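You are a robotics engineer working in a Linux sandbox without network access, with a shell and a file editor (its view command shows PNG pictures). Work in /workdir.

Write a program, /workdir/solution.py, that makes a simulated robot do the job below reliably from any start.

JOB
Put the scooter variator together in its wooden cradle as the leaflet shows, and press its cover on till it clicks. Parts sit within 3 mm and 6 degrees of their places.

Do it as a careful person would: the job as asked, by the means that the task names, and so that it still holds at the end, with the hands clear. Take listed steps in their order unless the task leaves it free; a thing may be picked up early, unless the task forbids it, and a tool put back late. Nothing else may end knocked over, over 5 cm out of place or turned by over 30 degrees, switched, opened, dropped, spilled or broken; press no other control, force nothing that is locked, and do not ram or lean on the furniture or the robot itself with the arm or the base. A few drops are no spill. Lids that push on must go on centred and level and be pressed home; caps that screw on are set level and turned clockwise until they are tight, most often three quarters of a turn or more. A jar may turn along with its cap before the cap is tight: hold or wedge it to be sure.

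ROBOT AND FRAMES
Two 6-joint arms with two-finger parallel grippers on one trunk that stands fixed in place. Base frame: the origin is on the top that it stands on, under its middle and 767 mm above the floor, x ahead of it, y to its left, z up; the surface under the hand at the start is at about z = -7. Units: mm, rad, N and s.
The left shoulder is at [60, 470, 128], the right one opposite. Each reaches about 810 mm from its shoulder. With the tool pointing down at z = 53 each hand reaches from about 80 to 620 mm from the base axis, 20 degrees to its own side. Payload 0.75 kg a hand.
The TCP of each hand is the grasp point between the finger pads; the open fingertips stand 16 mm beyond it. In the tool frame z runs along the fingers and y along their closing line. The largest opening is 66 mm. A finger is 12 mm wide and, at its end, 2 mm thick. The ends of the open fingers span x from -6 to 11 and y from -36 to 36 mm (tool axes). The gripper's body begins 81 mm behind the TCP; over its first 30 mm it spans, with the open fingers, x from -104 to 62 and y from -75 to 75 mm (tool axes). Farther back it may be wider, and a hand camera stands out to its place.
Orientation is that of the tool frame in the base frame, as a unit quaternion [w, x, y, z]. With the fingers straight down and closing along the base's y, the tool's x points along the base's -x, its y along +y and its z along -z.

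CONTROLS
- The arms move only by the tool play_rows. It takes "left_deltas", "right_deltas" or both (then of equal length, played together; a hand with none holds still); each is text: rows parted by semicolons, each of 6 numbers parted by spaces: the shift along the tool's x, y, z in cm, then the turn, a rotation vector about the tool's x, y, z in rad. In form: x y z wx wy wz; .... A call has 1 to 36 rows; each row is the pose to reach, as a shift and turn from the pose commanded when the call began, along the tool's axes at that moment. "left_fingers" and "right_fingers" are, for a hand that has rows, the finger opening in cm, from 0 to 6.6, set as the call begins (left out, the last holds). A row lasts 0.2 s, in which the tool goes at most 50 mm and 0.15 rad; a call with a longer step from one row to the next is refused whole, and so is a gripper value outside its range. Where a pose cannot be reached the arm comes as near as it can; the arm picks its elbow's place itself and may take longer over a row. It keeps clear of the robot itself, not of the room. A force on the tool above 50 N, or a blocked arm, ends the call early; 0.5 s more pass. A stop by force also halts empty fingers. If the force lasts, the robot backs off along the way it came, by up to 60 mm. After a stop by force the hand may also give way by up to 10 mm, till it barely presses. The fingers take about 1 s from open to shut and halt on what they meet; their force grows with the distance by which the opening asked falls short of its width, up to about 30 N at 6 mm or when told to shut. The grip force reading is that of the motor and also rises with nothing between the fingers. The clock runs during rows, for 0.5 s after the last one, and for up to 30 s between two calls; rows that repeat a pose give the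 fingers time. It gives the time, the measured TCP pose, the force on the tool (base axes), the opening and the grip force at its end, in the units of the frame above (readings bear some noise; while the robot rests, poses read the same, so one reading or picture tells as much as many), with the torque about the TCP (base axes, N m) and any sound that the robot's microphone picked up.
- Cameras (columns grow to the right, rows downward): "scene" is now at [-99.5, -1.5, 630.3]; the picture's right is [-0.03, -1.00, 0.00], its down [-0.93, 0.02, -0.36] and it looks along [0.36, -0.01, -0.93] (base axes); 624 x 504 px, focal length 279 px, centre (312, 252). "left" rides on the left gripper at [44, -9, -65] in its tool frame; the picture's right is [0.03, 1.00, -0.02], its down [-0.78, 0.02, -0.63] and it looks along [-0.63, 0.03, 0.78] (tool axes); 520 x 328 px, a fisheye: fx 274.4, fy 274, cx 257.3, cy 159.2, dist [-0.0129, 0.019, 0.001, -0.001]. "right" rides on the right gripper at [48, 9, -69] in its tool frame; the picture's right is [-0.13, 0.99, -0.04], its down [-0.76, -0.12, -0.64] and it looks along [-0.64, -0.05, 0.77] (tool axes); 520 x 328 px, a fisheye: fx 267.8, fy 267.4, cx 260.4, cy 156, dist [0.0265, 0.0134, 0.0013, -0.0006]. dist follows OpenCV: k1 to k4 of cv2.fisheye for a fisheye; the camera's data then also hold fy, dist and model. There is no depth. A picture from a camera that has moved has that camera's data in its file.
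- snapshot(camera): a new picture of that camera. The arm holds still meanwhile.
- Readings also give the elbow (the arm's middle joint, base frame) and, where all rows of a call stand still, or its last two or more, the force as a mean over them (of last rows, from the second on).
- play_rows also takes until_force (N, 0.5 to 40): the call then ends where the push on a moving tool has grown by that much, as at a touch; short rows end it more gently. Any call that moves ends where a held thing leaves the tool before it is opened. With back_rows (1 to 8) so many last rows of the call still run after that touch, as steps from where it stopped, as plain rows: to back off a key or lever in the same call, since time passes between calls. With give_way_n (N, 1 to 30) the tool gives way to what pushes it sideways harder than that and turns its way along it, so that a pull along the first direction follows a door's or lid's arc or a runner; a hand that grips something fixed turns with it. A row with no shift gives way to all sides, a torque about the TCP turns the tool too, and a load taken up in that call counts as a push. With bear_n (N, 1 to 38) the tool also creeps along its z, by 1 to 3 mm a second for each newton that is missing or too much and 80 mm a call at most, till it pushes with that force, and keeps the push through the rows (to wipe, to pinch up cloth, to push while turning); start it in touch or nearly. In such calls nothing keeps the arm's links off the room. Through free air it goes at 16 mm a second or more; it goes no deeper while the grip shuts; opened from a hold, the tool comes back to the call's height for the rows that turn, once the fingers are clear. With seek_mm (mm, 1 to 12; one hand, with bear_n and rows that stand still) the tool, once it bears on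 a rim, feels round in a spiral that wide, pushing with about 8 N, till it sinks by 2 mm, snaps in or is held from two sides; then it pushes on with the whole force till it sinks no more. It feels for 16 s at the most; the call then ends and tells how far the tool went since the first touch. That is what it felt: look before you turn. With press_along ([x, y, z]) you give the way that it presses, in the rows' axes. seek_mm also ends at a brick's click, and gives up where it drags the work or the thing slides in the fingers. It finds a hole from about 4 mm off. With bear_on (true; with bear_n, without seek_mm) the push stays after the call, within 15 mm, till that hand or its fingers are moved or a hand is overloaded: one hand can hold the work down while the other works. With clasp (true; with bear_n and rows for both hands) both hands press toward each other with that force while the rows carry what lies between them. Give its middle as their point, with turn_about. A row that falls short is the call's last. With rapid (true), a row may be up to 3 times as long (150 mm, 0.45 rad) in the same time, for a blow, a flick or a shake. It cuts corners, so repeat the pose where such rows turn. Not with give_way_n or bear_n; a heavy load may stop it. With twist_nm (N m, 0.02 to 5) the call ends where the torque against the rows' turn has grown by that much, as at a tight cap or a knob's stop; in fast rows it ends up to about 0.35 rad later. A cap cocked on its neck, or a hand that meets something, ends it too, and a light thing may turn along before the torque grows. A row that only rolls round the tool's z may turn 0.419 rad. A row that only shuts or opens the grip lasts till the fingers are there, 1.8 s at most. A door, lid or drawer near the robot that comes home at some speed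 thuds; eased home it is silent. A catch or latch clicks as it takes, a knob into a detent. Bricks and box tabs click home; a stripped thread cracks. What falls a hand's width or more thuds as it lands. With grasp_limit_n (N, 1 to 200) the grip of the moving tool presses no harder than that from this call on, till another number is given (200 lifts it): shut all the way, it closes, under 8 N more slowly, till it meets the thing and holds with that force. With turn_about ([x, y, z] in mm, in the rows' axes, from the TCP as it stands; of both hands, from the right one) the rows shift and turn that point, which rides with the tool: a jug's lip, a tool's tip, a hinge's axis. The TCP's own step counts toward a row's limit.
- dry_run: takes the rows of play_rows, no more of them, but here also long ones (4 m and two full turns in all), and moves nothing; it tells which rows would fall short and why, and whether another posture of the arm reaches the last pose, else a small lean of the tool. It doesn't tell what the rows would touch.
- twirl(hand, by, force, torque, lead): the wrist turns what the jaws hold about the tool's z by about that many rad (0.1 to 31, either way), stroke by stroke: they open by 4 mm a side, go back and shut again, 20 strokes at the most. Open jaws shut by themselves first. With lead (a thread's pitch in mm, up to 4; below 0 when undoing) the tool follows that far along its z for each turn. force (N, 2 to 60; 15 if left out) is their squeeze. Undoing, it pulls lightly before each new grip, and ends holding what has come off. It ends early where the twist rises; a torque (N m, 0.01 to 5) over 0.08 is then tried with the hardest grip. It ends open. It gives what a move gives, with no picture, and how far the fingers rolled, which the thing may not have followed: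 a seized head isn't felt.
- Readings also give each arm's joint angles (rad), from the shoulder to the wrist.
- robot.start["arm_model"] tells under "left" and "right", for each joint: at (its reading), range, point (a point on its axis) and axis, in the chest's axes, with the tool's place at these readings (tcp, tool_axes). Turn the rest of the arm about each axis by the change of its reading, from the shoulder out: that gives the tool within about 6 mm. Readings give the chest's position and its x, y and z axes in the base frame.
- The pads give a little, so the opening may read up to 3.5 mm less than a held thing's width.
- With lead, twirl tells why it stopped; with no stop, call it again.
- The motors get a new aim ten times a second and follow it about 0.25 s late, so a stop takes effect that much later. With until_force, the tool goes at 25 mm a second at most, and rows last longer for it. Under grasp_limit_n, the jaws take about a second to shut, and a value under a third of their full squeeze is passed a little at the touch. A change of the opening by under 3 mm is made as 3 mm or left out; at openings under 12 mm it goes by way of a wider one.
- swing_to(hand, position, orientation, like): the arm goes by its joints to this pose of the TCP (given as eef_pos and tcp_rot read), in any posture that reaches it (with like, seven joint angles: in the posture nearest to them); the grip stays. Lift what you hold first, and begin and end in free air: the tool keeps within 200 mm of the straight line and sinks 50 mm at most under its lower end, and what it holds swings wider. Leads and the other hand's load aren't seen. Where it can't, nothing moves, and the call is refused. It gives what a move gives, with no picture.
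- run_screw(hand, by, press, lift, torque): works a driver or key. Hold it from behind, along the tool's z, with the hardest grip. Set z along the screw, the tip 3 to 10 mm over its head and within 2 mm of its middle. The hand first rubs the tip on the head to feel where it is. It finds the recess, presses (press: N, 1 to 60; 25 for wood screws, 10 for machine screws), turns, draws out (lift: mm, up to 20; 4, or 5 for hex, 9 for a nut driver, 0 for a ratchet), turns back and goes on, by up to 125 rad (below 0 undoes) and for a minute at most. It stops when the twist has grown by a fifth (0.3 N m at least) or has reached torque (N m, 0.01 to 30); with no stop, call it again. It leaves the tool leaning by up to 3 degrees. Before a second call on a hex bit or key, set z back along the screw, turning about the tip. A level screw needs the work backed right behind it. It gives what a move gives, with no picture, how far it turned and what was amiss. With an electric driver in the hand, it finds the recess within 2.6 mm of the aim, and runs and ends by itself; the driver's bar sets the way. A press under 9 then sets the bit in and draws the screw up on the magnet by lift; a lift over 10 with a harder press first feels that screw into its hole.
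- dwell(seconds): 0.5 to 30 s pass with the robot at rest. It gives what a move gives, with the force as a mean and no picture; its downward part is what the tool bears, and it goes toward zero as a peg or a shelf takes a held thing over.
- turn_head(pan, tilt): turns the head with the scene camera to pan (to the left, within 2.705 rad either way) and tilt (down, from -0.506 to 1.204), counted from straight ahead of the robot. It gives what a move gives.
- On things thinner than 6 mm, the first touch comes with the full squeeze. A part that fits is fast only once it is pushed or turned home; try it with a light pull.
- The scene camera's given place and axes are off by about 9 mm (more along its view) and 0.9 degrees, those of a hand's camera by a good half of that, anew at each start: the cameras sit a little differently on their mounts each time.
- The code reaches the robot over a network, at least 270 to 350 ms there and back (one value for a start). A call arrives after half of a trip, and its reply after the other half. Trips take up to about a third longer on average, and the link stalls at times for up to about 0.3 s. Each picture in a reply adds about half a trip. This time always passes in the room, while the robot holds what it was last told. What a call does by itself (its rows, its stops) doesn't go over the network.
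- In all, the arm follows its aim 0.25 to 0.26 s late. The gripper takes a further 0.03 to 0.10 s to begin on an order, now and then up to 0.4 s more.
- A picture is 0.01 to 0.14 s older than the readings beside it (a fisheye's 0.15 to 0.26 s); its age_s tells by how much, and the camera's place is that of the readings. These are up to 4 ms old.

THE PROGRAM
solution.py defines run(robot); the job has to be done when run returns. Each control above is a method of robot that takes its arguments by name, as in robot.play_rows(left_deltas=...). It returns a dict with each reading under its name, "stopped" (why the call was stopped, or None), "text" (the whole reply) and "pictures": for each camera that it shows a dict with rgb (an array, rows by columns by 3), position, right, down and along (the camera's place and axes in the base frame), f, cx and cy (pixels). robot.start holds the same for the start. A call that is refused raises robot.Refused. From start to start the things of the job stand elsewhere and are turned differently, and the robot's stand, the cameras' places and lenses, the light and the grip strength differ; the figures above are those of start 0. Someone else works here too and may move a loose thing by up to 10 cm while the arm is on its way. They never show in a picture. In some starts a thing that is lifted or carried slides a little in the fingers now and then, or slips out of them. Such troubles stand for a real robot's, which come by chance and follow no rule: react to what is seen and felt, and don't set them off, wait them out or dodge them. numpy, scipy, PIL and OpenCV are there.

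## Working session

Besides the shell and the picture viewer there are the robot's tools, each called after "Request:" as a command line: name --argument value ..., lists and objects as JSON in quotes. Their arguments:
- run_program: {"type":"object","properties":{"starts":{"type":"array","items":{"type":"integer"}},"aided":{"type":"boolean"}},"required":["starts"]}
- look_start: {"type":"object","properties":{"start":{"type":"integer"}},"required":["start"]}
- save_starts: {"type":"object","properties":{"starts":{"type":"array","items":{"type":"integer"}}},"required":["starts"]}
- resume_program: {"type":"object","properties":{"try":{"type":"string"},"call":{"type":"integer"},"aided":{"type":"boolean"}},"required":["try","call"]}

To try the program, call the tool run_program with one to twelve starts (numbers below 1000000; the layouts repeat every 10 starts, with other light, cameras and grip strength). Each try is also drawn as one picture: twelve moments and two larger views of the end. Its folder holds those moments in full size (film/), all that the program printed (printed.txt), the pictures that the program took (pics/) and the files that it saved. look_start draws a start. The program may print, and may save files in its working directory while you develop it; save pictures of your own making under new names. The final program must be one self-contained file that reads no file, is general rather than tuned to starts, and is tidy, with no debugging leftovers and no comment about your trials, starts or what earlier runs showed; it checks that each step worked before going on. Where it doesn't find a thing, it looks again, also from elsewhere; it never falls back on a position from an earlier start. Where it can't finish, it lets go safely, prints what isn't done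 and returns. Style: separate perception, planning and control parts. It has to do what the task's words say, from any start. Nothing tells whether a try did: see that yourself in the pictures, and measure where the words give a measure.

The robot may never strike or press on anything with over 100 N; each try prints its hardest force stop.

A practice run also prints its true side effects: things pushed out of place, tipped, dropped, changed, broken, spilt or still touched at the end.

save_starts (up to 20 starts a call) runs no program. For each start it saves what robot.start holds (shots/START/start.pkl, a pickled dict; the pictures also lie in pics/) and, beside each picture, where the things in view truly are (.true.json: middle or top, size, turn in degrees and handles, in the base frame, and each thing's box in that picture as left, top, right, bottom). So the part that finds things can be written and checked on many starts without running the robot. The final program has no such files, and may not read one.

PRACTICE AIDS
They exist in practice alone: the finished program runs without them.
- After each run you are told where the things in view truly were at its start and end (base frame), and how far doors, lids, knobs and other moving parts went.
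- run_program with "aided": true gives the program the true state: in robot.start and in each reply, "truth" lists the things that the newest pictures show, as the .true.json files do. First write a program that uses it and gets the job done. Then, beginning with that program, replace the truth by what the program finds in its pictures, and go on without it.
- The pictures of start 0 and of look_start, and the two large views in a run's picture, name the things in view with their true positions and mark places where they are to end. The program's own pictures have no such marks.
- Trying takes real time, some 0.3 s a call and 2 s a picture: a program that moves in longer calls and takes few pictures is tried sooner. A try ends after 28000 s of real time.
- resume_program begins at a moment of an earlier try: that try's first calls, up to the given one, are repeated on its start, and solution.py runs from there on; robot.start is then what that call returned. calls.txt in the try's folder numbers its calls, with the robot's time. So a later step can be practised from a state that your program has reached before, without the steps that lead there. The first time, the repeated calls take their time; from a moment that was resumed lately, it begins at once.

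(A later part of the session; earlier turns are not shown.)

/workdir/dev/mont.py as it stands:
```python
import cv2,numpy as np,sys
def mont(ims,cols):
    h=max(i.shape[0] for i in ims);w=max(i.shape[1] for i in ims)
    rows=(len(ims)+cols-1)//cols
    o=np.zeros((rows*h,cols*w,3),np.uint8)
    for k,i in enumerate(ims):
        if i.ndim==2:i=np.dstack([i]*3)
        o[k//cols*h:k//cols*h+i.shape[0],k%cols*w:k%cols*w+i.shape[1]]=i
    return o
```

View /workdir/view/m0.png

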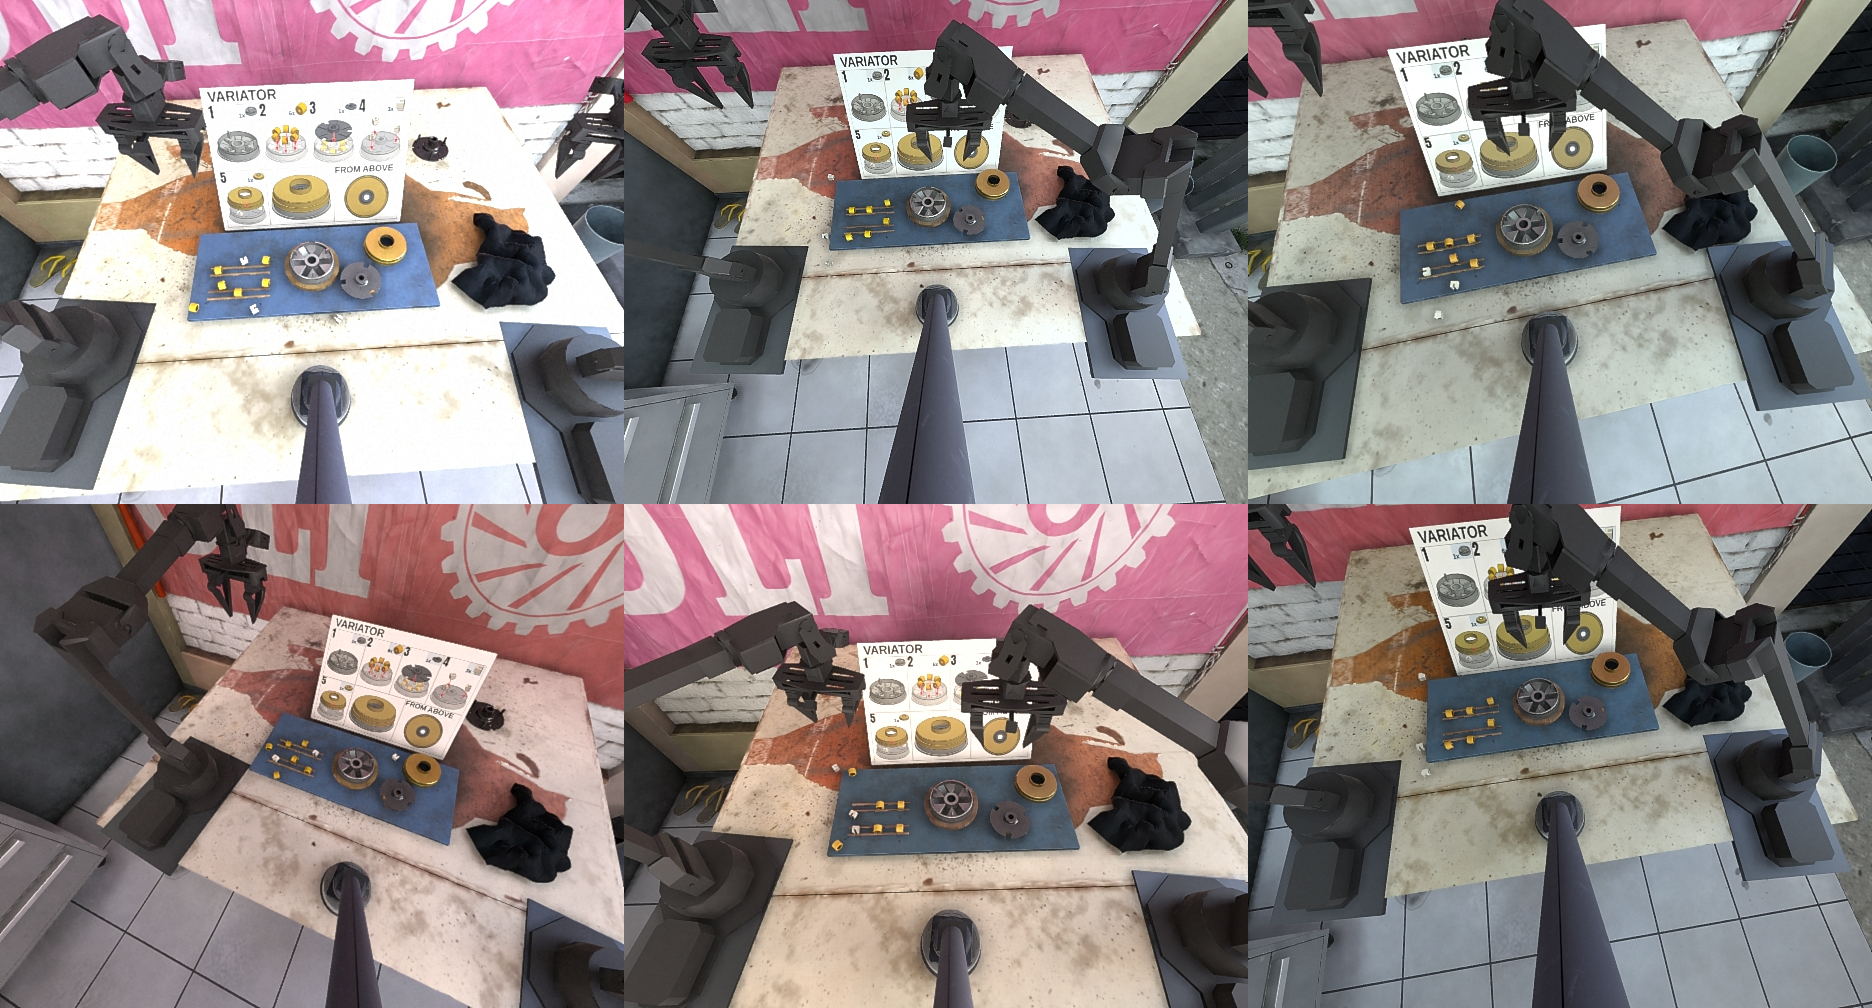

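Request:
look_start --start 5

```text
time_s: 0.0
left_eef_pos: [282.7, 212.9, 300.8]
left_tcp_rot: [-0.005, 0.001, 1.0, 0.006]
left_wrist_force: [-0.2, -0.2, 0.0]
left_torque: [0.01, -0.03, 0.0]
left_gripper_width: 65.9
left_finger_force: 0.1
left_joint angles: [0.857, -0.024, 0.0, 1.356, 0.0, 1.827, 0.855]
left_elbow: [94.2, 431.1, 429.0]
right_eef_pos: [287.4, -25.0, 224.1]
right_tcp_rot: [-0.004, -0.002, 1.0, -0.008]
right_wrist_force: [0.6, 1.0, 0.4]
right_torque: [-0.05, -0.02, 0.01]
right_gripper_width: 65.9
right_finger_force: 0.0
right_joint angles: [1.098, 0.576, 0.0, 0.737, 0.002, 1.848, 1.094]
right_elbow: [157.1, -279.9, 346.9]
chest position: [0.1, 0.1, 128.1]
chest axes: [[1.0, -0.0002, 0.0], [0.0002, 1.0, 0.0], [0.0, 0.0, 1.0]]
head pan, tilt: [0.227, 1.171]
pictures: runs/002_start5/pics/000_scene.png, runs/002_start5/pics/000_right.png, runs/002_start5/pics/000_left.png
```

View /workdir/runs/002_start5/pics/000_scene.png

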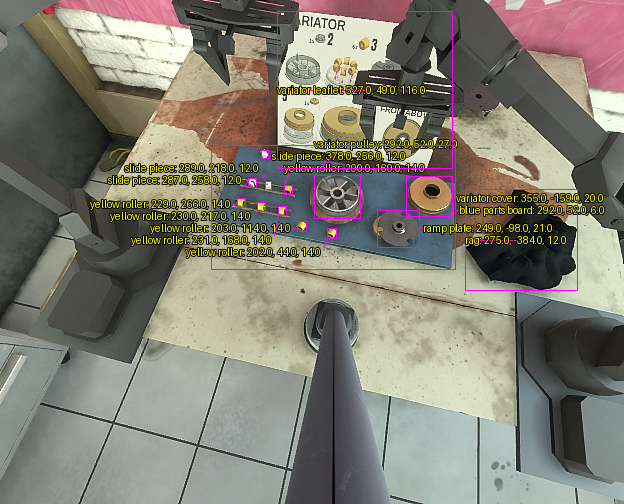

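```bash
cd /workdir && python3 -c "
import sys,pickle;sys.path.insert(0,'dev')
from mont import *
ims=[cv2.imread(f'shots/{s}/pics/000_{c}.png') for s in [2,5,9,12] for c in ['left','right']]
cv2.imwrite('view/m0.png',mont(ims,2))
"
```

```text
(no output)
```

View /workdir/view/m0.png

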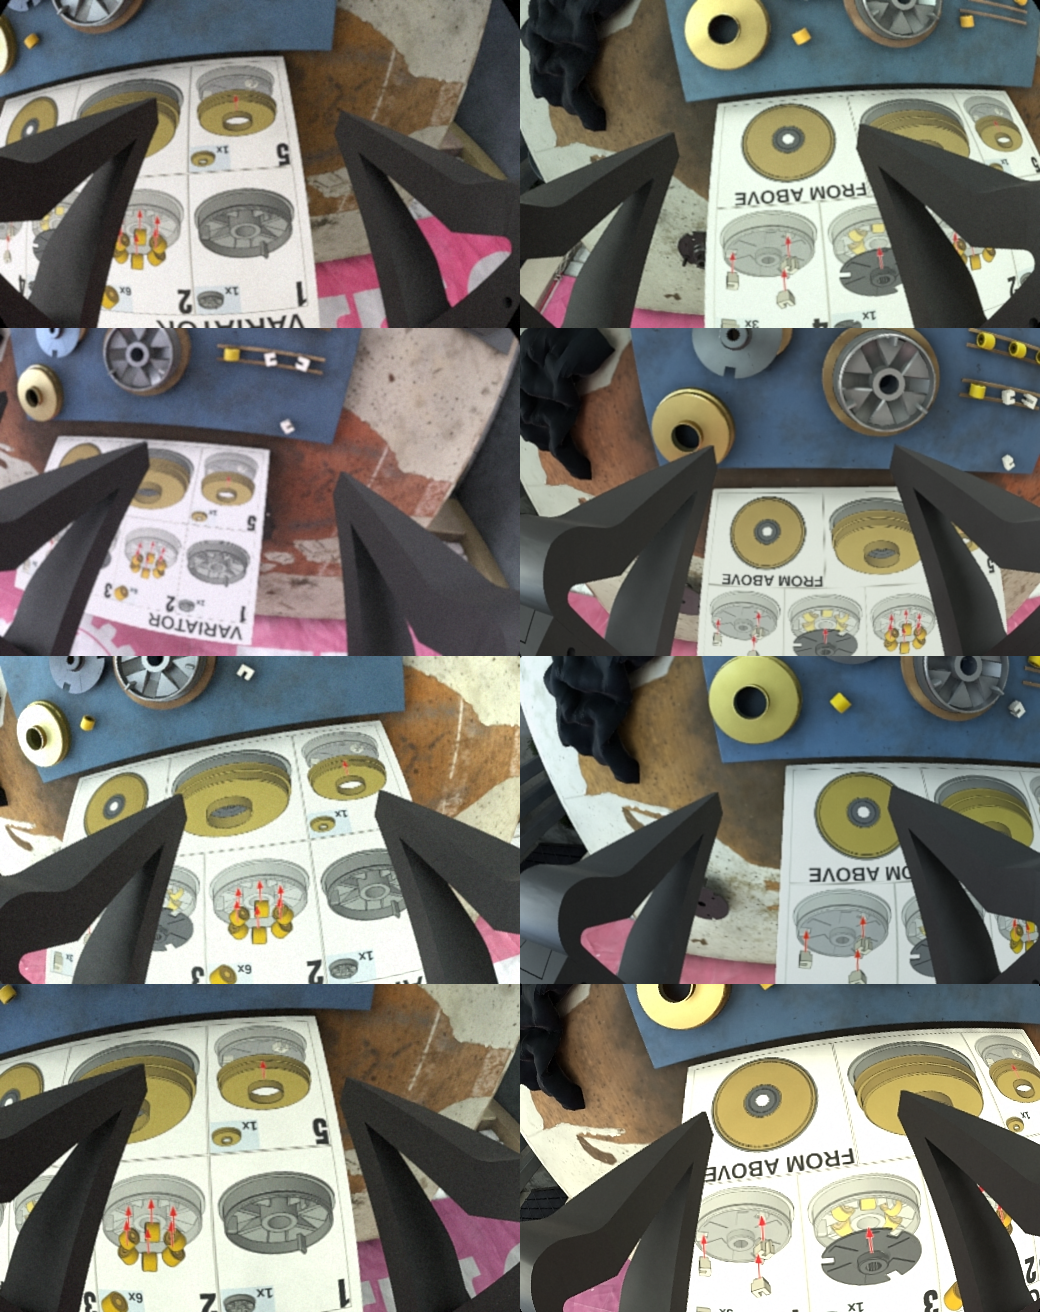

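```bash
cd /workdir && cat > dev/base0.py <<'E'
import numpy as np, pickle, time
from scipy.spatial.transform import Rotation as Rot
def quat2R(q): return Rot.from_quat([q[1],q[2],q[3],q[0]]).as_matrix()
def down(yaw=0,pitch=0):
    return Rot.from_euler('z',yaw,degrees=True).as_matrix()@np.diag([-1.,1,-1])@Rot.from_euler('y',pitch,degrees=True).as_matrix()
class X:
    def __init__(s,robot):
        s.r=robot; s.last=robot.start; s.log=[('start',{},robot.start)]
        s.cmd={h:(np.array(s.last[h+'_eef_pos'],float),quat2R(s.last[h+'_tcp_rot'])) for h in('left','right')}
    def call(s,name,**k):
        t=time.time(); r=getattr(s.r,name)(**k); s.log.append((name,k,r)); s.dt=time.time()-t
        if 'left_eef_pos' in r: s.last=r
        return r
    def meas(s,h): return np.array(s.last[h+'_eef_pos'],float),quat2R(s.last[h+'_tcp_rot'])
    def move(s,h,p,R=None,f=None,step=30,hold=0,**k):
        p0,R0=s.cmd[h]; R=R0 if R is None else R; p=np.array(p,float)
        d=R0.T@(p-p0); w=Rot.from_matrix(R0.T@R).as_rotvec()
        n=int(max(1,np.ceil(np.linalg.norm(d)/step),np.ceil(np.linalg.norm(w)/0.14)))
        rows=[np.r_[d/10*i/n,w*i/n] for i in range(1,n+1)]; rows+= [rows[-1]]*hold
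        k[h+'_deltas']='; '.join(' '.join('%.4f'%v for v in r) for r in rows)
        if f is not None: k[h+'_fingers']=f/10
        r=s.call('play_rows',**k); s.cmd[h]=(p,R)
        m,Rm=s.meas(h)
        print(h,'t',r['time_s'],'cmd',p.round(1),'err',(m-p).round(1),'rot',np.degrees(Rot.from_matrix(Rm@R.T).as_rotvec()).round(1),'F',r[h+'_wrist_force'],'w',r[h+'_gripper_width'],r['stopped'],'%.1fs'%s.dt,list(r['pictures']))
        return r
    def snap(s,c):
        r=s.call('snapshot',camera=c); print('snap',len(s.log)-1,c,'%.1fs'%s.dt); return r
    def save(s): pickle.dump(s.log,open('log.pkl','wb'))
E
cat dev/base0.py - > solution.py <<'E'
def run(robot):
    x=X(robot)
    try:
        import os; print(os.getcwd(), os.listdir('.'))
        r=x.move('right',[300,-330,220]); print(r['text']); print(r.keys())
        r=x.snap('scene'); print(r['text']); print(r.keys()); print(r.get('truth'))
        def look(h,target,dist,yaw,pitch):
            R=down(yaw,pitch); cam=np.array([44,-9,-65.]); al=np.array([-0.5,0.03,0.866])
            p=np.array(target)-R@(cam+al*dist)
            x.move(h,p,R,hold=1); x.snap(h)
        look('left',[490,130,190],170,0,-30)
        look('left',[490,20,190],170,0,-30)
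        look('left',[490,-60,190],170,-20,-30)
        look('left',[302,24,40],170,0,30)
        look('left',[302,24,40],135,0,30)
        look('left',[302,24,40],135,0,0)
        look('left',[302,24,40],135,-60,0)
        look('left',[302,24,40],135,-60,-25)
        look('left',[329,175,11],160,0,0)
        look('left',[329,175,11],125,0,0)
        look('left',[329,175,11],125,-60,0)
        look('left',[329,175,11],125,-120,0)
        look('left',[329,175,11],125,-120,30)
        look('left',[175,75,0],170,-90,0)
        look('left',[175,75,0],125,-90,0)
        look('left',[175,75,0],125,-30,0)
        x.move('left',[250,300,200],down())
        look('right',[490,-130,190],170,0,-30)
        look('right',[490,-130,190],130,0,-30)
        look('right',[251,-104,20],140,0,30)
        look('right',[251,-104,20],140,0,0)
        look('right',[251,-104,20],150,40,-30)
        look('right',[334,-180,25],150,40,-30)
        look('right',[334,-180,25],140,0,0)
        look('right',[334,-180,25],140,0,30)
        x.snap('scene')
    finally: x.save()
E
```

```text
(no output)
```

Request:
run_program --starts '[0]' --aided true

```text
start 0: the program ran to its end; ended at 66 s after 52 calls; force stops 0; side effects: none; picture: runs/003_start0/film.png
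truly, at the start (base frame, mm): yellow roller middle [248.0, 234.0, 13.0], turned 179.0 degrees; yellow roller middle [248.0, 169.0, 13.0], turned 179.0 degrees; yellow roller middle [247.0, 139.0, 13.0], turned 179.0 degrees; yellow roller middle [288.0, 228.0, 13.0], turned 176.0 degrees; yellow roller middle [377.0, 274.0, 13.0], turned 153.0 degrees; yellow roller middle [304.0, 138.0, 13.0], turned -1.0 degrees; ramp plate middle [251.0, -104.0, 20.0], turned 58.0 degrees; slide piece middle [175.0, 60.0, 0.0], turned -87.0 degrees; slide piece middle [329.0, 175.0, 11.0], turned -12.0 degrees; slide piece middle [172.0, 89.0, -1.0], turned 28.0 degrees; variator cover middle [334.0, -180.0, 19.0], turned -83.0 degrees; variator pulley middle [302.0, 24.0, 25.0], turned -91.0 degrees; variator leaflet middle [523.0, 10.0, 131.0], turned -91.0 degrees; blue parts board middle [302.0, 24.0, 5.0], turned -91.0 degrees; rag middle [268.0, -411.0, 11.0], its own corners [[264.0, -400.0, 3.0], [294.0, -427.0, -7.0], [428.0, -399.0, -6.0], [206.0, -329.0, -1.0]], 45% lying open
truly, at the end (base frame, mm): yellow roller middle [248.0, 234.0, 13.0], turned 179.0 degrees; yellow roller middle [248.0, 169.0, 13.0], turned 179.0 degrees; yellow roller middle [247.0, 139.0, 13.0], turned 179.0 degrees; yellow roller middle [288.0, 228.0, 13.0], turned 176.0 degrees; yellow roller middle [377.0, 274.0, 13.0], turned 153.0 degrees; yellow roller middle [304.0, 138.0, 13.0], turned -1.0 degrees; ramp plate middle [251.0, -104.0, 20.0], turned 58.0 degrees; slide piece middle [175.0, 60.0, 0.0], turned -87.0 degrees; slide piece middle [329.0, 175.0, 11.0], turned -12.0 degrees; slide piece middle [172.0, 89.0, -1.0], turned 28.0 degrees; variator cover middle [334.0,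 -180.0, 19.0], turned -83.0 degrees; variator pulley middle [302.0, 24.0, 25.0], turned -91.0 degrees; blue parts board middle [302.0, 24.0, 5.0], turned -91.0 degrees; variator leaflet middle [523.0, 10.0, 131.0], turned -91.0 degrees; rag middle [268.0, -411.0, 11.0], its own corners [[264.0, -400.0, 3.0], [294.0, -427.0, -7.0], [428.0, -399.0, -6.0], [206.0, -329.0, -1.0]], 45% lying open; drive plate middle [723.0, -301.0, 12.0], turned -111.0 degrees
7.1] err [135.8 -50.8 102. ] rot [ -7.8 -51.4 -15.1] F [4.6, -8.2, -2.0] w 65.9 None 0.9s []
snap 18 left 1.0s
left t 23.9 cmd [293.  179.2  84.6] err [155.3 -54.3  98.4] rot [ -7.7 -51.  -15.5] F [0.9, -0.3, -5.2] w 65.9 None 1.7s []
snap 20 left 0.7s
left t 25.7 cmd [310.5 180.2  54.2] err [172.8 -61.4 134.4] rot [ -8.1 -51.9 -14.6] F [-6.1, 4.8, -0.7] w 65.9 None 0.9s []
snap 22 left 0.8s
left t 28.7 cmd [324.3 193.6  54.2] err [171.  -65.6 140.2] rot [ -8.2 -51.3 -14.7] F [-2.6, 2.6, -1.9] w 65.9 None 1.4s []
snap 24 left 0.7s
left t 31.7 cmd [342.8 188.4  54.2] err [160.9 -69.2 162.2] rot [ -8.6 -51.7 -15. ] F [-5.1, 5.1, -2.0] w 65.9 None 1.4s []
snap 26 left 0.8s
left t 34.0 cmd [330.7 167.5  57.7] err [159.4 -64.8 151.4] rot [ -8.4 -51.5 -14.9] F [-4.2, 8.1, -0.5] w 65.9 None 1.1s []
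snap 28 left 0.8s
left t 36.7 cmd [178.9 116.   82.2] err [191.6 -34.2  15.2] rot [ -7.5 -51.8 -14.9] F [4.0, -7.9, -3.0] w 65.9 None 1.4s []
snap 30 left 0.9s
left t 38.5 cmd [180.2  93.5  43.2] err [209.8 -39.3  38.2] rot [ -8.3 -52.  -14.8] F [-2.7, 6.1, 2.3] w 65.9 None 0.9s []
snap 32 left 0.7s
left t 41.6 cmd [161.6  88.8  43.2] err [221.3 -39.4  29.8] rot [ -8.7 -52.4 -14.6] F [1.7, -2.1, 2.8] w 65.9 None 1.5s []
snap 34 left 0.7s
left t 44.9 cmd [250. 300. 200.] err [122.9 -26.2  30.7] rot [ -8.6 -52.3 -14.9] F [4.3, -4.7, 0.8] w 65.9 None 1.5s []
right t 47.5 cmd [ 413.4 -126.1  240.7] err [-2.8 -0.6  0.6] rot [-0.1  0.5  0.1] F [-5.6, -6.9, -4.1] w 65.9 None 1.5s []
snap 37 right 0.7s
right t 49.3 cmd [ 448.  -124.9  220.7] err [-3.2 -1.5  1.9] rot [-0.1  0.3 -0. ] F [-4.7, -4.9, -1.4] w 65.9 None 0.9s []
snap 39 right 0.7s
right t 52.3 cmd [256.6 -99.2  81.7] err [2.7 0.8 5.4] rot [ 0.9 -1.  -0.2] F [-0.4, 1.4, 1.6] w 65.9 None 1.5s []
snap 41 right 0.8s
right t 54.6 cmd [225.  -99.2  76.2] err [-0.3  0.4 -3.6] rot [-0.7  0.5  0. ] F [3.9, 8.3, -0.4] w 65.9 None 1.1s []
snap 43 right 0.7s
right t 57.4 cmd [ 202.7 -138.7   60.7] err [ 1.3  1.  -1. ] rot [-0.3 -0.2 -0.2] F [1.3, 7.0, -1.8] w 65.9 None 1.2s []
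snap 45 right 0.8s
right t 59.7 cmd [ 285.7 -214.7   65.7] err [ 0.8  0.8 -0.3] rot [0.1 0.2 0. ] F [5.0, 5.3, -1.2] w 65.9 None 1.1s []
snap 47 right 0.7s
right t 62.7 cmd [ 308.  -175.2   81.2] err [-2.6 -0.6  1.2] rot [ 0.2 -0.2  0.3] F [-5.6, -5.7, -1.0] w 65.9 None 1.5s []
snap 49 right 0.7s
right t 65.0 cmd [ 339.6 -175.2   86.7] err [-0.2 -0.8  2. ] rot [ 0.  -0.2  0.1] F [-7.2, -5.2, -1.6] w 65.9 None 1.0s []
snap 51 right 0.7s
snap 52 scene 0.6s
```

```bash
cd /workdir && ls runs/003_start0 runs/003_start0/pics | head -40; cut -c1-600 runs/003_start0/printed.txt | head -70; head -20 runs/003_start0/calls.txt | cut -c1-200
```

```text
runs/003_start0:
calls.txt
film
film.png
log.pkl
pics
printed.txt
solution.py

runs/003_start0/pics:
000_left.json
000_left.png
000_right.json
000_right.png
000_scene.json
000_scene.png
002_scene.json
002_scene.png
004_left.json
004_left.png
006_left.json
006_left.png
009_left.json
009_left.png
011_left.json
011_left.png
013_left.json
013_left.png
016_left.json
016_left.png
018_left.json
018_left.png
021_left.json
021_left.png
023_left.json
023_left.png
026_left.json
026_left.png
028_left.json
028_left.png
/workdir/runs/003_start0 ['.link', 'solution.py', 'printed.txt', 'pics']
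right t 2.5 cmd [ 300. -330.  220.] err [0.1 1.8 0. ] rot [ 0.2  0.5 -0. ] F [5.7, 2.7, 2.7] w 65.9 None 1.3s []
time_s: 2.5
left_eef_pos: [313.0, 277.1, 265.7]
left_tcp_rot: [-0.006, 0.001, 1.0, 0.006]
left_wrist_force: [-2.3, 2.2, -2.1]
left_torque: [-0.05, -0.21, 0.03]
left_gripper_width: 65.9
left_finger_force: 0.1
left_joint angles: [0.651, -0.119, 0.0, 1.581, 0.0, 1.696, 0.649]
left_elbow: [79.0, 456.0, 433.0]
right_eef_pos: [300.1, -328.2, 220.0]
right_tcp_rot: [-0.009, -0.003, 1.0, -0.005]
right_wrist_force: [5.7, 2.7, 2.7]
right_torque: [-0.17, 0.21, 0.01]
right_gripper_width: 65.9
right_finger_force: 0.1
right_joint angles: [0.532, -0.25, 0.0, 1.868, 0.0, 1.546, 0.527]
right_elbow: [46.0, -478.0, 432.8]
right joints allow a turn about the tool's z of: [2.443, -3.491]
chest position: [0.0, 0.0, 127.9]
chest axes: [[1.0, 0.0, 0.0], [0.0, 1.0, 0.0], [0.0, 0.0, 1.0]]
head pan, tilt: [-0.026, 1.201]
dict_keys(['stopped', 'text', 'time_s', 'left_eef_pos', 'left_tcp_rot', 'left_wrist_force', 'left_torque', 'left_gripper_width', 'left_finger_force', 'left_joint angles', 'left_elbow', 'right_eef_pos', 'right_tcp_rot', 'right_wrist_force', 'right_torque', 'right_gripper_width', 'right_finger_force', 'right_joint angles', 'right_elbow', "right joints allow a turn about the tool's z of", 'chest position', 'chest axes', 'head pan, tilt', 'truth', 'pictures'])
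snap 2 scene 0.6s
taken
dict_keys(['stopped', 'text', 'taken', 'truth', 'pictures'])
[{'name': 'yellow roller', 'centre': [248.0, 234.0, 13.0], 'size': [17.0, 17.0, 13.0], 'yaw': 179.0, 'tilt': 90, 'foot_top_z': [3.0, 22.0]}, {'name': 'yellow roller', 'centre': [248.0, 169.0, 13.0], 'size': [17.0, 17.0, 13.0], 'yaw': 179.0, 'tilt': 90, 'foot_top_z': [3.0, 22.0]}, {'name': 'yellow roller', 'centre': [247.0, 139.0, 13.0], 'size': [17.0, 17.0, 13.0], 'yaw': 179.0, 'tilt': 90, 'foot_top_z': [3.0, 22.0]}, {'name': 'yellow roller', 'centre': [288.0, 228.0, 13.0], 'size': [17.0, 17.0, 13.0], 'yaw': 176.0, 'tilt': 90, 'foot_top_z': [3.0, 22.0]}, {'name': 'yellow roller', 'centre': [37
left t 5.3 cmd [413.4 133.9 240.7] err [-2.8  3.7 -1.3] rot [ 0.3  0.5 -0.1] F [-4.6, 6.3, -3.0] w 65.9 None 1.4s []
snap 4 left 0.7s
left t 7.5 cmd [413.4  23.9 240.7] err [-1.7  0.2 -2.7] rot [0.3 0.2 0.1] F [-7.9, 13.3, -5.6] w 65.9 None 1.1s []
snap 6 left 0.7s
left t 9.4 cmd [419.3 -30.1 240.7] err [-1.2  3.6 -3.1] rot [0.6 0.1 1.6] F [-1.9, 4.2, 0.9] w 65.9 None 0.9s []
snap 8 left 0.9s
left t 11.2 cmd [307.6  27.9 131.7] err [ 95.  -46.7  92.9] rot [ -8.5 -52.4 -15. ] F [-0.7, 0.6, 1.5] w 65.9 None 0.8s []
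snap 10 left 0.7s
left t 12.7 cmd [307.6  29.   96.7] err [100.9 -48.2 117.9] rot [ -8.1 -52.  -15. ] F [-2.8, 6.7, -2.4] w 65.9 None 0.7s []
snap 12 left 0.8s
left t 15.3 cmd [278.5  29.   91.9] err [117.9 -44.2  88.2] rot [ -7.3 -51.4 -14.8] F [5.7, -10.8, 0.4] w 65.9 None 1.1s []
snap 14 left 1.1s
left t 18.3 cmd [294.5  46.8  91.9] err [114.9 -49.2 101.1] rot [ -7.7 -51.6 -15. ] F [3.9, -12.2, 0.7] w 65.9 None 1.4s []
snap 16 left 0.9s
left t 20.6 cmd [284.7  63.9  77.1] err [135.8 -50.8 102. ] rot [ -7.8 -51.4 -15.1] F [4.6, -8.2, -2.0] w 65.9 None 0.9s []
snap 18 left 1.0s
left t 23.9 cmd [293.  179.2  84.6] err [155.3 -54.3  98.4] rot [ -7.7 -51.  -15.5] F [0.9, -0.3, -5.2] w 65.9 None 1.7s []
snap 20 left 0.7s
left t 25.7 cmd [310.5 180.2  54.2] err [172.8 -61.4 134.4] rot [ -8.1 -51.9 -14.6] F [-6.1, 4.8, -0.7] w 65.9 None 0.9s []
snap 22 left 0.8s
left t 28.7 cmd [324.3 193.6  54.2] err [171.  -65.6 140.2] rot [ -8.2 -51.3 -14.7] F [-2.6, 2.6, -1.9] w 65.9 None 1.4s []
snap 24 left 0.7s
left t 31.7 cmd [342.8 188.4  54.2] err [160.9 -69.2 162.2] rot [ -8.6 -51.7 -15. ] F [-5.1, 5.1, -2.0] w 65.9 None 1.4s []
snap 26 left 0.8s
left t 34.0 cmd [330.7 167.5  57.7] err [159.4 -64.8 151.4] rot [ -8.4 -51.5 -14.9] F [-4.2, 8.1, -0.5] w 65.9 None 1.1s []
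snap 28 left 0.8s
left t 36.7 cmd [178.9 116.   82.2] err [191.6 -34.2  15.2] rot [ -7.5 -51.8 -14.9] F [4.0, -7.9, -3.0] w 65.9 None 1.4s []
snap 30 left 0.9s
left t 38.5 cmd [180.2  93.5  43.2] err [209.8 -39.3  38.2] rot [ -8.3 -52.  -14.8] F [-2.7, 6.1, 2.3] w 65.9 None 0.9s []
snap 32 left 0.7s
left t 41.6 cmd [161.6  88.8  43.2] err [221.3 -39.4  29.8] rot [ -8.7 -52.4 -14.6] F [1.7, -2.1, 2.8] w 65.9 None 1.5s []
snap 34 left 0.7s
left t 44.9 cmd [250. 300. 200.] err [122.9 -26.2  30.7] rot [ -8.6 -52.3 -14.9] F [4.3, -4.7, 0.8] w 65.9 None 1.5s []
right t 47.5 cmd [ 413.4 -126.1  240.7] err [-2.8 -0.6  0.6] rot [-0.1  0.5  0.1] F [-5.6, -6.9, -4.1] w 65.9 None 1.5s []
snap 37 right 0.7s
right t 49.3 cmd [ 448.  -124.9  220.7] err [-3.2 -1.5  1.9] rot [-0.1  0.3 -0. ] F [-4.7, -4.9, -1.4] w 65.9 None 0.9s []
snap 39 right 0.7s
right t 52.3 cmd [256.6 -99.2  81.7] err [2.7 0.8 5.4] rot [ 0.9 -1.  -0.2] F [-0.4, 1.4, 1.6] w 65.9 None 1.5s []
snap 41 right 0.8s
right t 54.6 cmd [225.  -99.2  76.2] err [-0.3  0.4 -3.6] rot [-0.7  0.5  0. ] F [3.9, 8.3, -0.4] w 65.9 None 1.1s []
snap 43 right 0.7s
right t 57.4 cmd [ 202.7 -138.7   60.7] err [ 1.3  1.  -1. ] rot [-0.3 -0.2 -0.2] F [1.3, 7.0, -1.8] w 65.9 None 1.2s []
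1 2.5 s play_rows
2 2.9 s snapshot
3 5.3 s play_rows
4 5.5 s snapshot
5 7.5 s play_rows
6 7.8 s snapshot
7 9.4 s play_rows
8 9.7 s snapshot
9 11.2 s play_rows
10 11.5 s snapshot
11 12.7 s play_rows
12 13.2 s snapshot
13 15.3 s play_rows
14 15.6 s snapshot
15 18.3 s play_rows
16 18.6 s snapshot
17 20.6 s play_rows
18 20.9 s snapshot
19 23.9 s play_rows
20 24.1 s snapshot
```

```bash
cd /workdir && python3 -c "
import sys,pickle;sys.path.insert(0,'dev')
from mont import *
L=pickle.load(open('runs/003_start0/log.pkl','rb'))
for i in (7,9): print(L[i][1], [l for l in L[i][2]['text'].split('\n') if not l.startswith('right')])
ims=[L[i][2]['pictures'][L[i][1]['camera']]['rgb'][::-1,::-1,::-1] for i in [4,6,8,37,39,41,43,45,47,49,51]]
cv2.imwrite('view/m0.png',mont(ims,3))
"
```

```text
{'left_deltas': '-0.1719 -1.8010 0.0992 0.0582 -0.0000 0.1008; -0.3438 -3.6020 0.1985 0.1164 -0.0000 0.2015; -0.5157 -5.4031 0.2977 0.1745 -0.0000 0.3023; -0.5157 -5.4031 0.2977 0.1745 -0.0000 0.3023'} ['time_s: 9.4', 'left_eef_pos: [418.1, -26.5, 237.6]', 'left_tcp_rot: [0.254, 0.156, 0.954, -0.037]', 'left_wrist_force: [-1.9, 4.2, 0.9]', 'left_torque: [-0.03, -0.08, 0.0]', 'left_gripper_width: 65.9', 'left_finger_force: 0.2', 'left_joint angles: [1.056, 0.871, 0.0, 0.23, -0.347, 1.637, 0.635]', 'left_elbow: [192.3, 237.0, 275.1]', 'left hand out of reach, approached as far as the arm can: row 3 (row 3: the arm is stretched; short by 4.0 mm and 0.017 rad)', "left joints allow a turn about the tool's z of: [3.665, -2.443]", 'chest position: [0.0, 0.0, 127.9]', 'chest axes: [[1.0, 0.0, 0.0], [0.0, 1.0, 0.0], [0.0, 0.0, 1.0]]', 'head pan, tilt: [-0.026, 1.201]']
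{'left_deltas': '2.0327 0.2039 0.3997 0.0000 0.1295 -0.0457; 4.0654 0.4079 0.7994 0.0000 0.2590 -0.0913; 6.0982 0.6118 1.1991 0.0000 0.3886 -0.1370; 8.1309 0.8158 1.5987 0.0000 0.5181 -0.1827; 10.1636 1.0197 1.9984 0.0000 0.6476 -0.2284; 12.1963 1.2237 2.3981 0.0000 0.7771 -0.2740; 14.2291 1.4276 2.7978 0.0000 0.9066 -0.3197; 16.2618 1.6316 3.1975 0.0000 1.0361 -0.3654; 16.2618 1.6316 3.1975 0.0000 1.0361 -0.3654'} ['time_s: 11.2', 'left_eef_pos: [402.6, -18.8, 224.6]', 'left_tcp_rot: [0.195, 0.14, 0.97, -0.036]', 'left_wrist_force: [-0.7, 0.6, 1.5]', 'left_torque: [0.06, -0.08, 0.03]', 'left_gripper_width: 65.9', 'left_finger_force: 0.0', 'left_joint angles: [1.045, 0.86, 0.0, 0.26, -0.26, 1.71, 0.681]', 'left_elbow: [194.0, 240.0, 277.9]', 'left hand out of reach, approached as far as the arm can: row 2 (row 2: the arm is stretched; short by 18.0 mm and 0.14 rad)', "left joints allow a turn about the tool's z of: [3.665, -2.269]", 'chest position: [0.0, 0.0, 127.9]', 'chest axes: [[1.0, 0.0, 0.0], [0.0, 1.0, 0.0], [0.0, 0.0, 1.0]]', 'head pan, tilt: [-0.026, 1.201]']
```

View /workdir/view/m0.png

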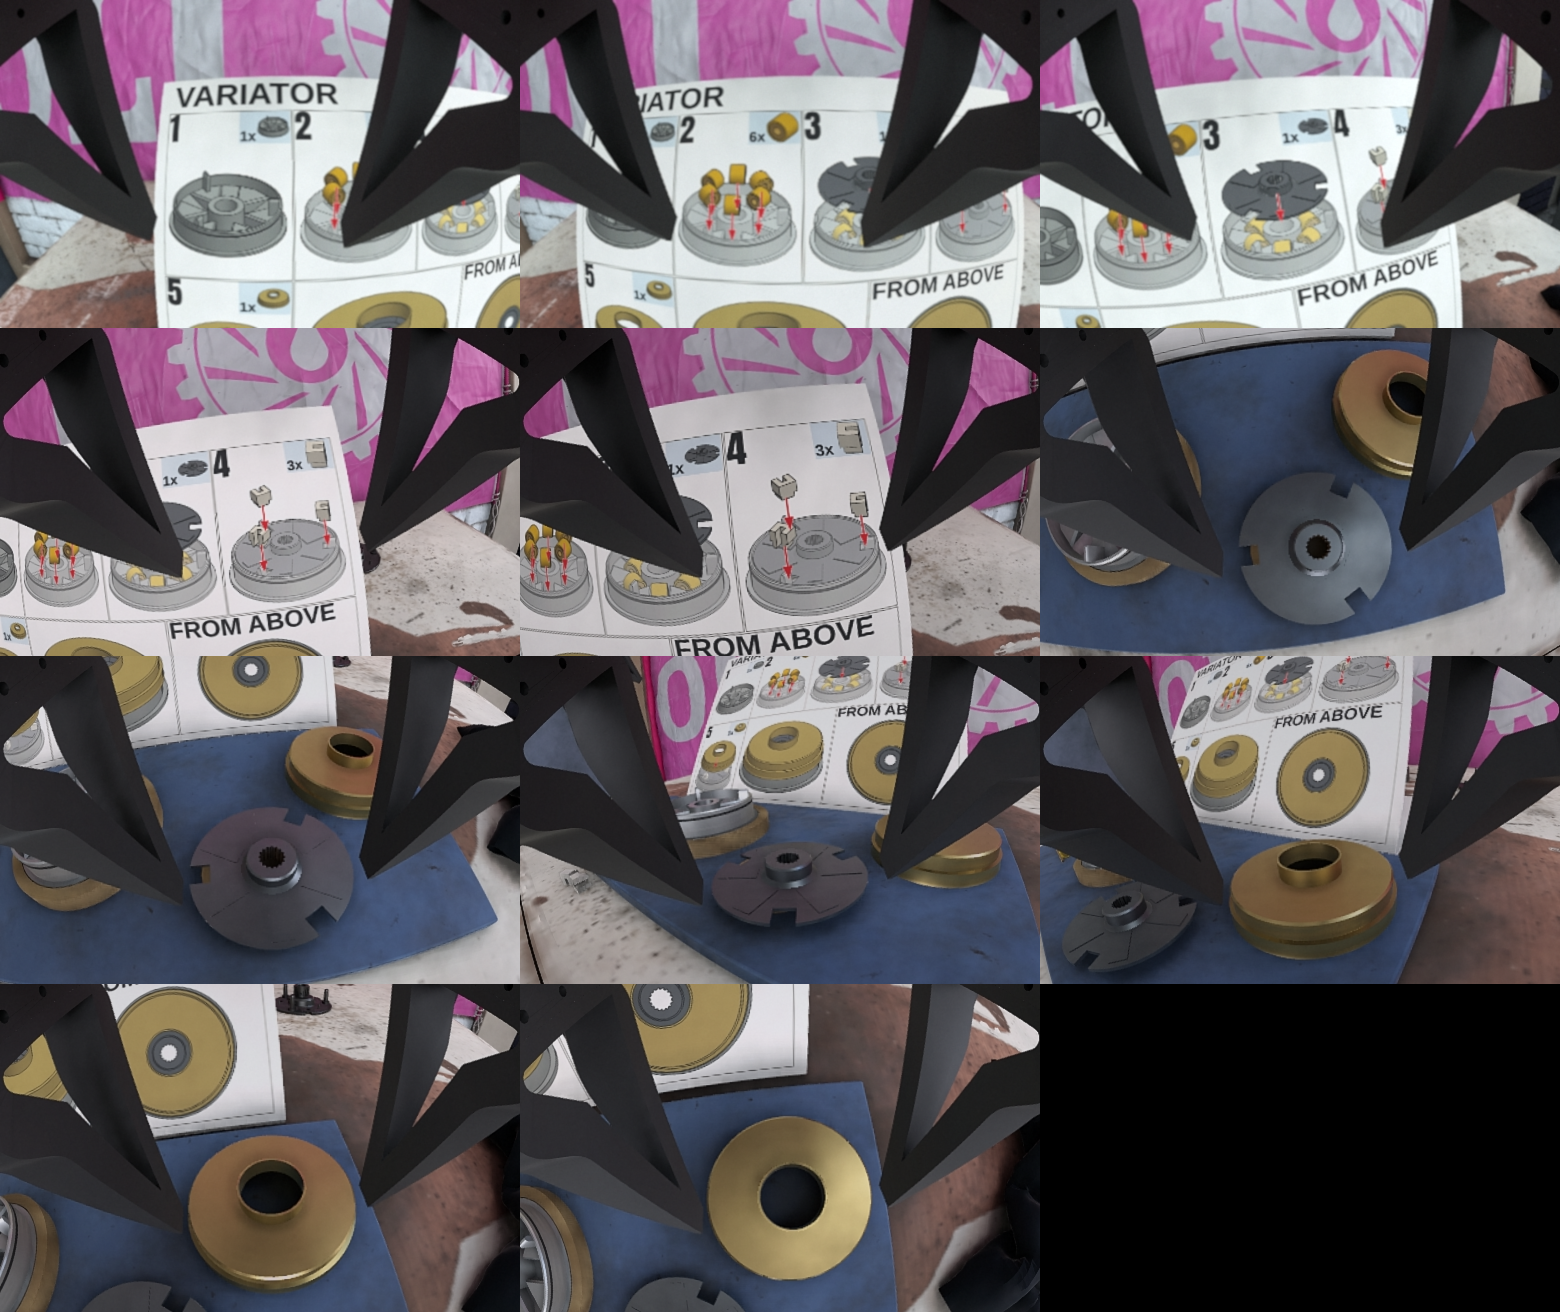

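```bash
cd /workdir && python3 -c "
import sys,pickle;sys.path.insert(0,'dev')
from mont import *
L=pickle.load(open('runs/003_start0/log.pkl','rb'))
im=L[39][2]['pictures']['right']['rgb'][::-1,::-1,::-1]
cv2.imwrite('view/m0.png',cv2.resize(im[80:300,190:380],None,fx=5,fy=5,interpolation=cv2.INTER_CUBIC))
"
cat dev/base0.py - > solution.py <<'E'
def run(robot):
    x=X(robot)
    try:
        def look(h,target,dist,yaw,pitch):
            R=down(yaw,pitch); cam=np.array([46,0,-67.]); al=np.array([-0.55,0.0,0.835])
            p=np.array(target)-R@(cam+al*dist)
            x.move(h,p,R,hold=1); x.snap(h)
        x.move('left',[250,400,220])
        look('right',[302,24,40],170,30,30)
        look('right',[302,24,40],130,30,33)
        look('right',[302,24,40],125,30,0)
        look('right',[302,24,40],125,90,0)
        look('right',[302,24,40],125,60,-25)
        look('right',[302,24,40],125,0,-25)
        look('right',[302,24,40],125,0,0)
        look('right',[175,75,0],190,60,0)
        look('right',[175,75,0],120,60,0)
        look('right',[175,75,0],115,90,-25)
        look('right',[175,75,0],115,140,-15)
        x.move('right',[200,-50,150],down(30))
        look('right',[505,-130,170],140,0,-30)
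        look('right',[505,-140,175],100,0,-30)
        look('right',[505,-130,170],170,0,-30)
        x.move('right',[300,-330,220],down(0))
        look('left',[329,175,11],160,0,0)
        look('left',[329,175,11],110,0,0)
        look('left',[329,175,11],110,-60,0)
        look('left',[329,175,11],110,-120,0)
        look('left',[329,175,11],110,-180,0)
        look('left',[329,175,11],110,-100,33)
        look('left',[175,75,0],170,-90,0)
        look('left',[175,75,0],115,-90,0)
        look('left',[175,75,0],115,-90,30)
        look('left',[175,75,0],115,-150,0)
        look('left',[175,75,0],115,-40,0)
        look('left',[248,169,13],115,0,0)
        look('left',[248,169,13],115,-90,0)
        x.snap('scene')
    finally: x.save()
E
```

```text
(no output)
```

View /workdir/view/m0.png

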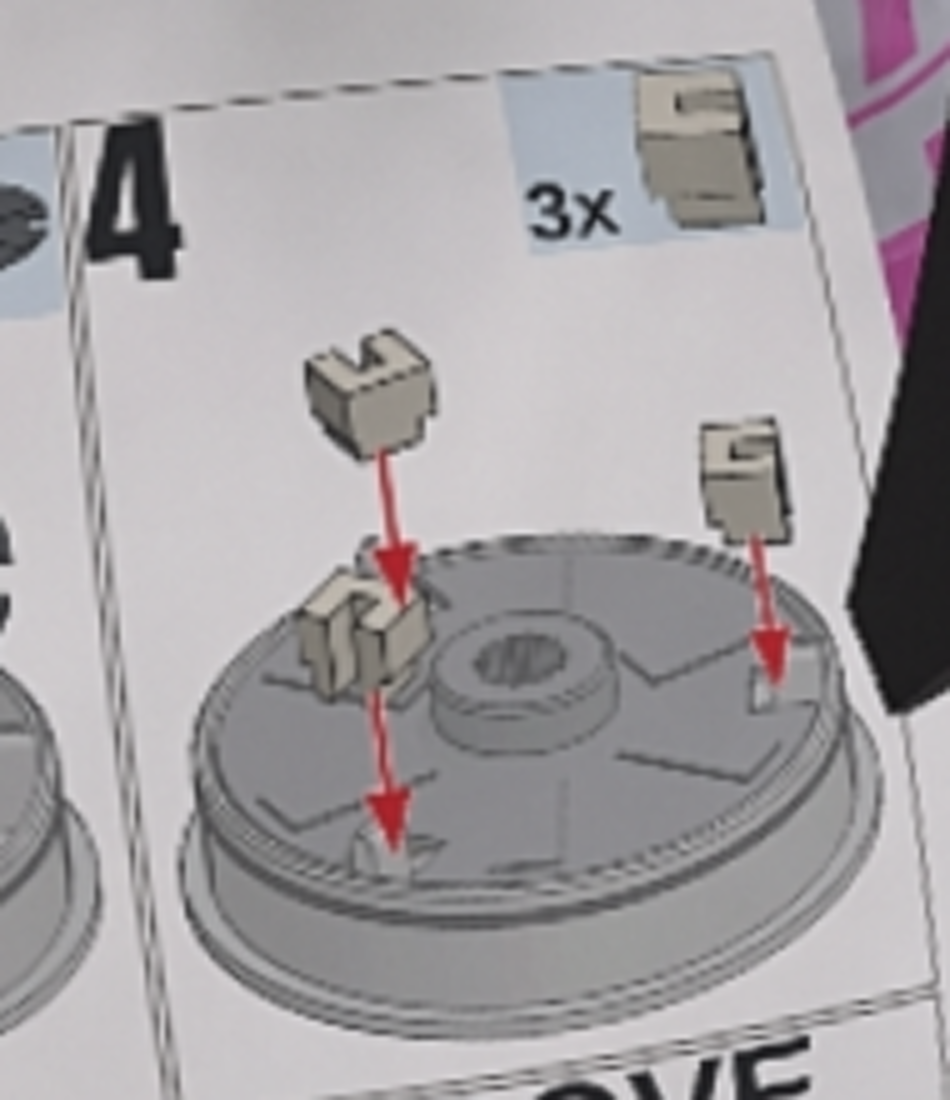

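Request:
run_program --starts '[0]' --aided true

```text
start 0: the program ran to its end; ended at 82 s after 58 calls; force stops 0; side effects: none; picture: runs/004_start0/film.png
truly, at the start (base frame, mm): yellow roller middle [248.0, 234.0, 13.0], turned 179.0 degrees; yellow roller middle [248.0, 169.0, 13.0], turned 179.0 degrees; yellow roller middle [247.0, 139.0, 13.0], turned 179.0 degrees; yellow roller middle [288.0, 228.0, 13.0], turned 176.0 degrees; yellow roller middle [377.0, 274.0, 13.0], turned 153.0 degrees; yellow roller middle [304.0, 138.0, 13.0], turned -1.0 degrees; ramp plate middle [251.0, -104.0, 20.0], turned 58.0 degrees; slide piece middle [175.0, 60.0, 0.0], turned -87.0 degrees; slide piece middle [329.0, 175.0, 11.0], turned -12.0 degrees; slide piece middle [172.0, 89.0, -1.0], turned 28.0 degrees; variator cover middle [334.0, -180.0, 19.0], turned -83.0 degrees; variator pulley middle [302.0, 24.0, 25.0], turned -91.0 degrees; variator leaflet middle [523.0, 10.0, 131.0], turned -91.0 degrees; blue parts board middle [302.0, 24.0, 5.0], turned -91.0 degrees; rag middle [268.0, -411.0, 11.0], its own corners [[264.0, -400.0, 3.0], [294.0, -427.0, -7.0], [428.0, -399.0, -6.0], [206.0, -329.0, -1.0]], 45% lying open
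truly, at the end (base frame, mm): yellow roller middle [248.0, 234.0, 13.0], turned 179.0 degrees; yellow roller middle [248.0, 169.0, 13.0], turned 179.0 degrees; yellow roller middle [247.0, 139.0, 13.0], turned 179.0 degrees; yellow roller middle [288.0, 228.0, 13.0], turned 176.0 degrees; yellow roller middle [304.0, 138.0, 13.0], turned -1.0 degrees; ramp plate middle [251.0, -104.0, 20.0], turned 58.0 degrees; slide piece middle [175.0, 60.0, 0.0], turned -87.0 degrees; slide piece middle [172.0, 89.0, -1.0], turned 28.0 degrees; variator cover middle [334.0, -180.0, 19.0], turned -83.0 degrees; variator pulley middle [303.0, 24.0, 25.0], turned -93.0 degrees; blue parts board middle [302.0, 24.0, 5.0], turned -91.0 degrees; rag middle [268.0, -411.0, 11.0], its own corners [[264.0, -400.0, 3.0], [294.0, -427.0, -7.0], [428.0, -399.0, -6.0], [206.0, -329.0, -1.0]], 45% lying open; variator leaflet middle [523.0, 10.0, 131.0], turned -91.0 degrees
4, -9.1, -0.4] w 65.9 None 2.1s []
snap 23 right 1.0s
right t 33.1 cmd [200. -50. 150.] err [  9.9 -23.6   9.7] rot [  3.  -16.3 -15. ] F [0.3, 3.7, -2.7] w 65.9 None 2.1s []
right t 36.0 cmd [ 453.2 -130.   197.7] err [-48.  -93.7  63.3] rot [  3.  -14.8 -15.7] F [0.5, 1.5, -2.7] w 65.9 None 1.6s []
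snap 26 right 1.0s
right t 37.8 cmd [ 489.  -140.   184.8] err [ -50.5 -104.1   79.6] rot [  4.  -15.6 -15.9] F [-5.3, -5.2, -2.7] w 65.9 None 0.8s []
snap 28 right 0.8s
right t 39.8 cmd [ 426.4 -130.   211.2] err [-46.6 -82.2  61.6] rot [  4.  -15.4 -15.5] F [5.1, 7.2, 1.9] w 65.9 None 1.0s []
snap 30 right 0.7s
right t 42.8 cmd [ 300. -330.  220.] err [-90.9 -41.6  12.6] rot [  4.7 -16.4 -15.7] F [1.3, 3.2, 4.0] w 65.9 None 1.5s []
left t 45.7 cmd [287.  175.   77.6] err [-0.1  4.6  0.8] rot [0.6 0.2 0.2] F [-3.2, 5.7, 0.0] w 65.9 None 1.7s []
snap 33 left 0.7s
left t 47.5 cmd [314.5 175.   35.8] err [-1.8  3.   0.3] rot [0.3 0.2 0.2] F [-3.8, 4.6, 1.5] w 65.9 None 0.9s []
snap 35 left 0.7s
left t 50.5 cmd [321.8 187.6  35.8] err [ 1.2 -1.5 -0.7] rot [0.1 0.1 0.3] F [3.2, -3.6, 0.6] w 65.9 None 1.6s []
snap 37 left 0.9s
left t 53.6 cmd [336.2 187.6  35.8] err [-1.9  0.5  0.4] rot [ 0.3 -0.1  0.4] F [-4.8, 5.2, -0.3] w 65.9 None 1.7s []
snap 39 left 1.1s
left t 56.7 cmd [343.5 175.   35.8] err [0.3 1.9 0.7] rot [0.3 0.  0.7] F [-5.0, 5.6, -1.4] w 65.9 None 1.8s []
snap 41 left 1.0s
left t 60.5 cmd [328.8 173.6  39.7] err [1.3 0.9 0.3] rot [ 0.2 -0.   0. ] F [-3.4, 7.1, 0.0] w 65.9 None 2.1s []
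snap 43 left 0.8s
left t 63.1 cmd [175.  122.5  74.9] err [ 3.3  0.4 -4. ] rot [ 0.9 -0.2  0.1] F [1.6, -6.7, -1.1] w 65.9 None 1.4s []
snap 45 left 0.9s
left t 65.1 cmd [175.   92.2  29. ] err [ 2.   3.2 -0.8] rot [ 0.6 -0.3  0.1] F [-1.7, 6.8, 0.9] w 65.9 None 1.0s []
snap 47 left 0.8s
left t 67.3 cmd [175.   75.4  33.8] err [ 2.9  1.8 -1.4] rot [ 0.3 -0.4 -0. ] F [-2.0, 9.9, 0.1] w 65.9 None 1.1s []
snap 49 left 0.7s
left t 70.6 cmd [189.9  83.6  29. ] err [ 1.9  1.2 -6.4] rot [ 1.1 -0.3 -0.1] F [2.9, -8.7, -3.2] w 65.9 None 1.8s []
snap 51 left 1.0s
left t 74.9 cmd [161.8  86.1  29. ] err [ 3.7  0.4 -6.5] rot [ 1.2 -0.2  0.1] F [2.3, -8.0, -2.6] w 65.9 None 2.3s []
snap 53 left 0.8s
left t 77.5 cmd [230.8 169.   42. ] err [ 1.9  0.8 -4. ] rot [ 0.7  0.2 -0.2] F [4.0, -7.1, -2.6] w 65.9 None 1.4s []
snap 55 left 0.9s
left t 81.4 cmd [248.  186.2  42. ] err [ 1.2 -0.2 -3.2] rot [0.7 0.1 0.1] F [2.6, -4.3, -2.4] w 65.9 None 2.2s []
snap 57 left 0.8s
snap 58 scene 0.7s
```

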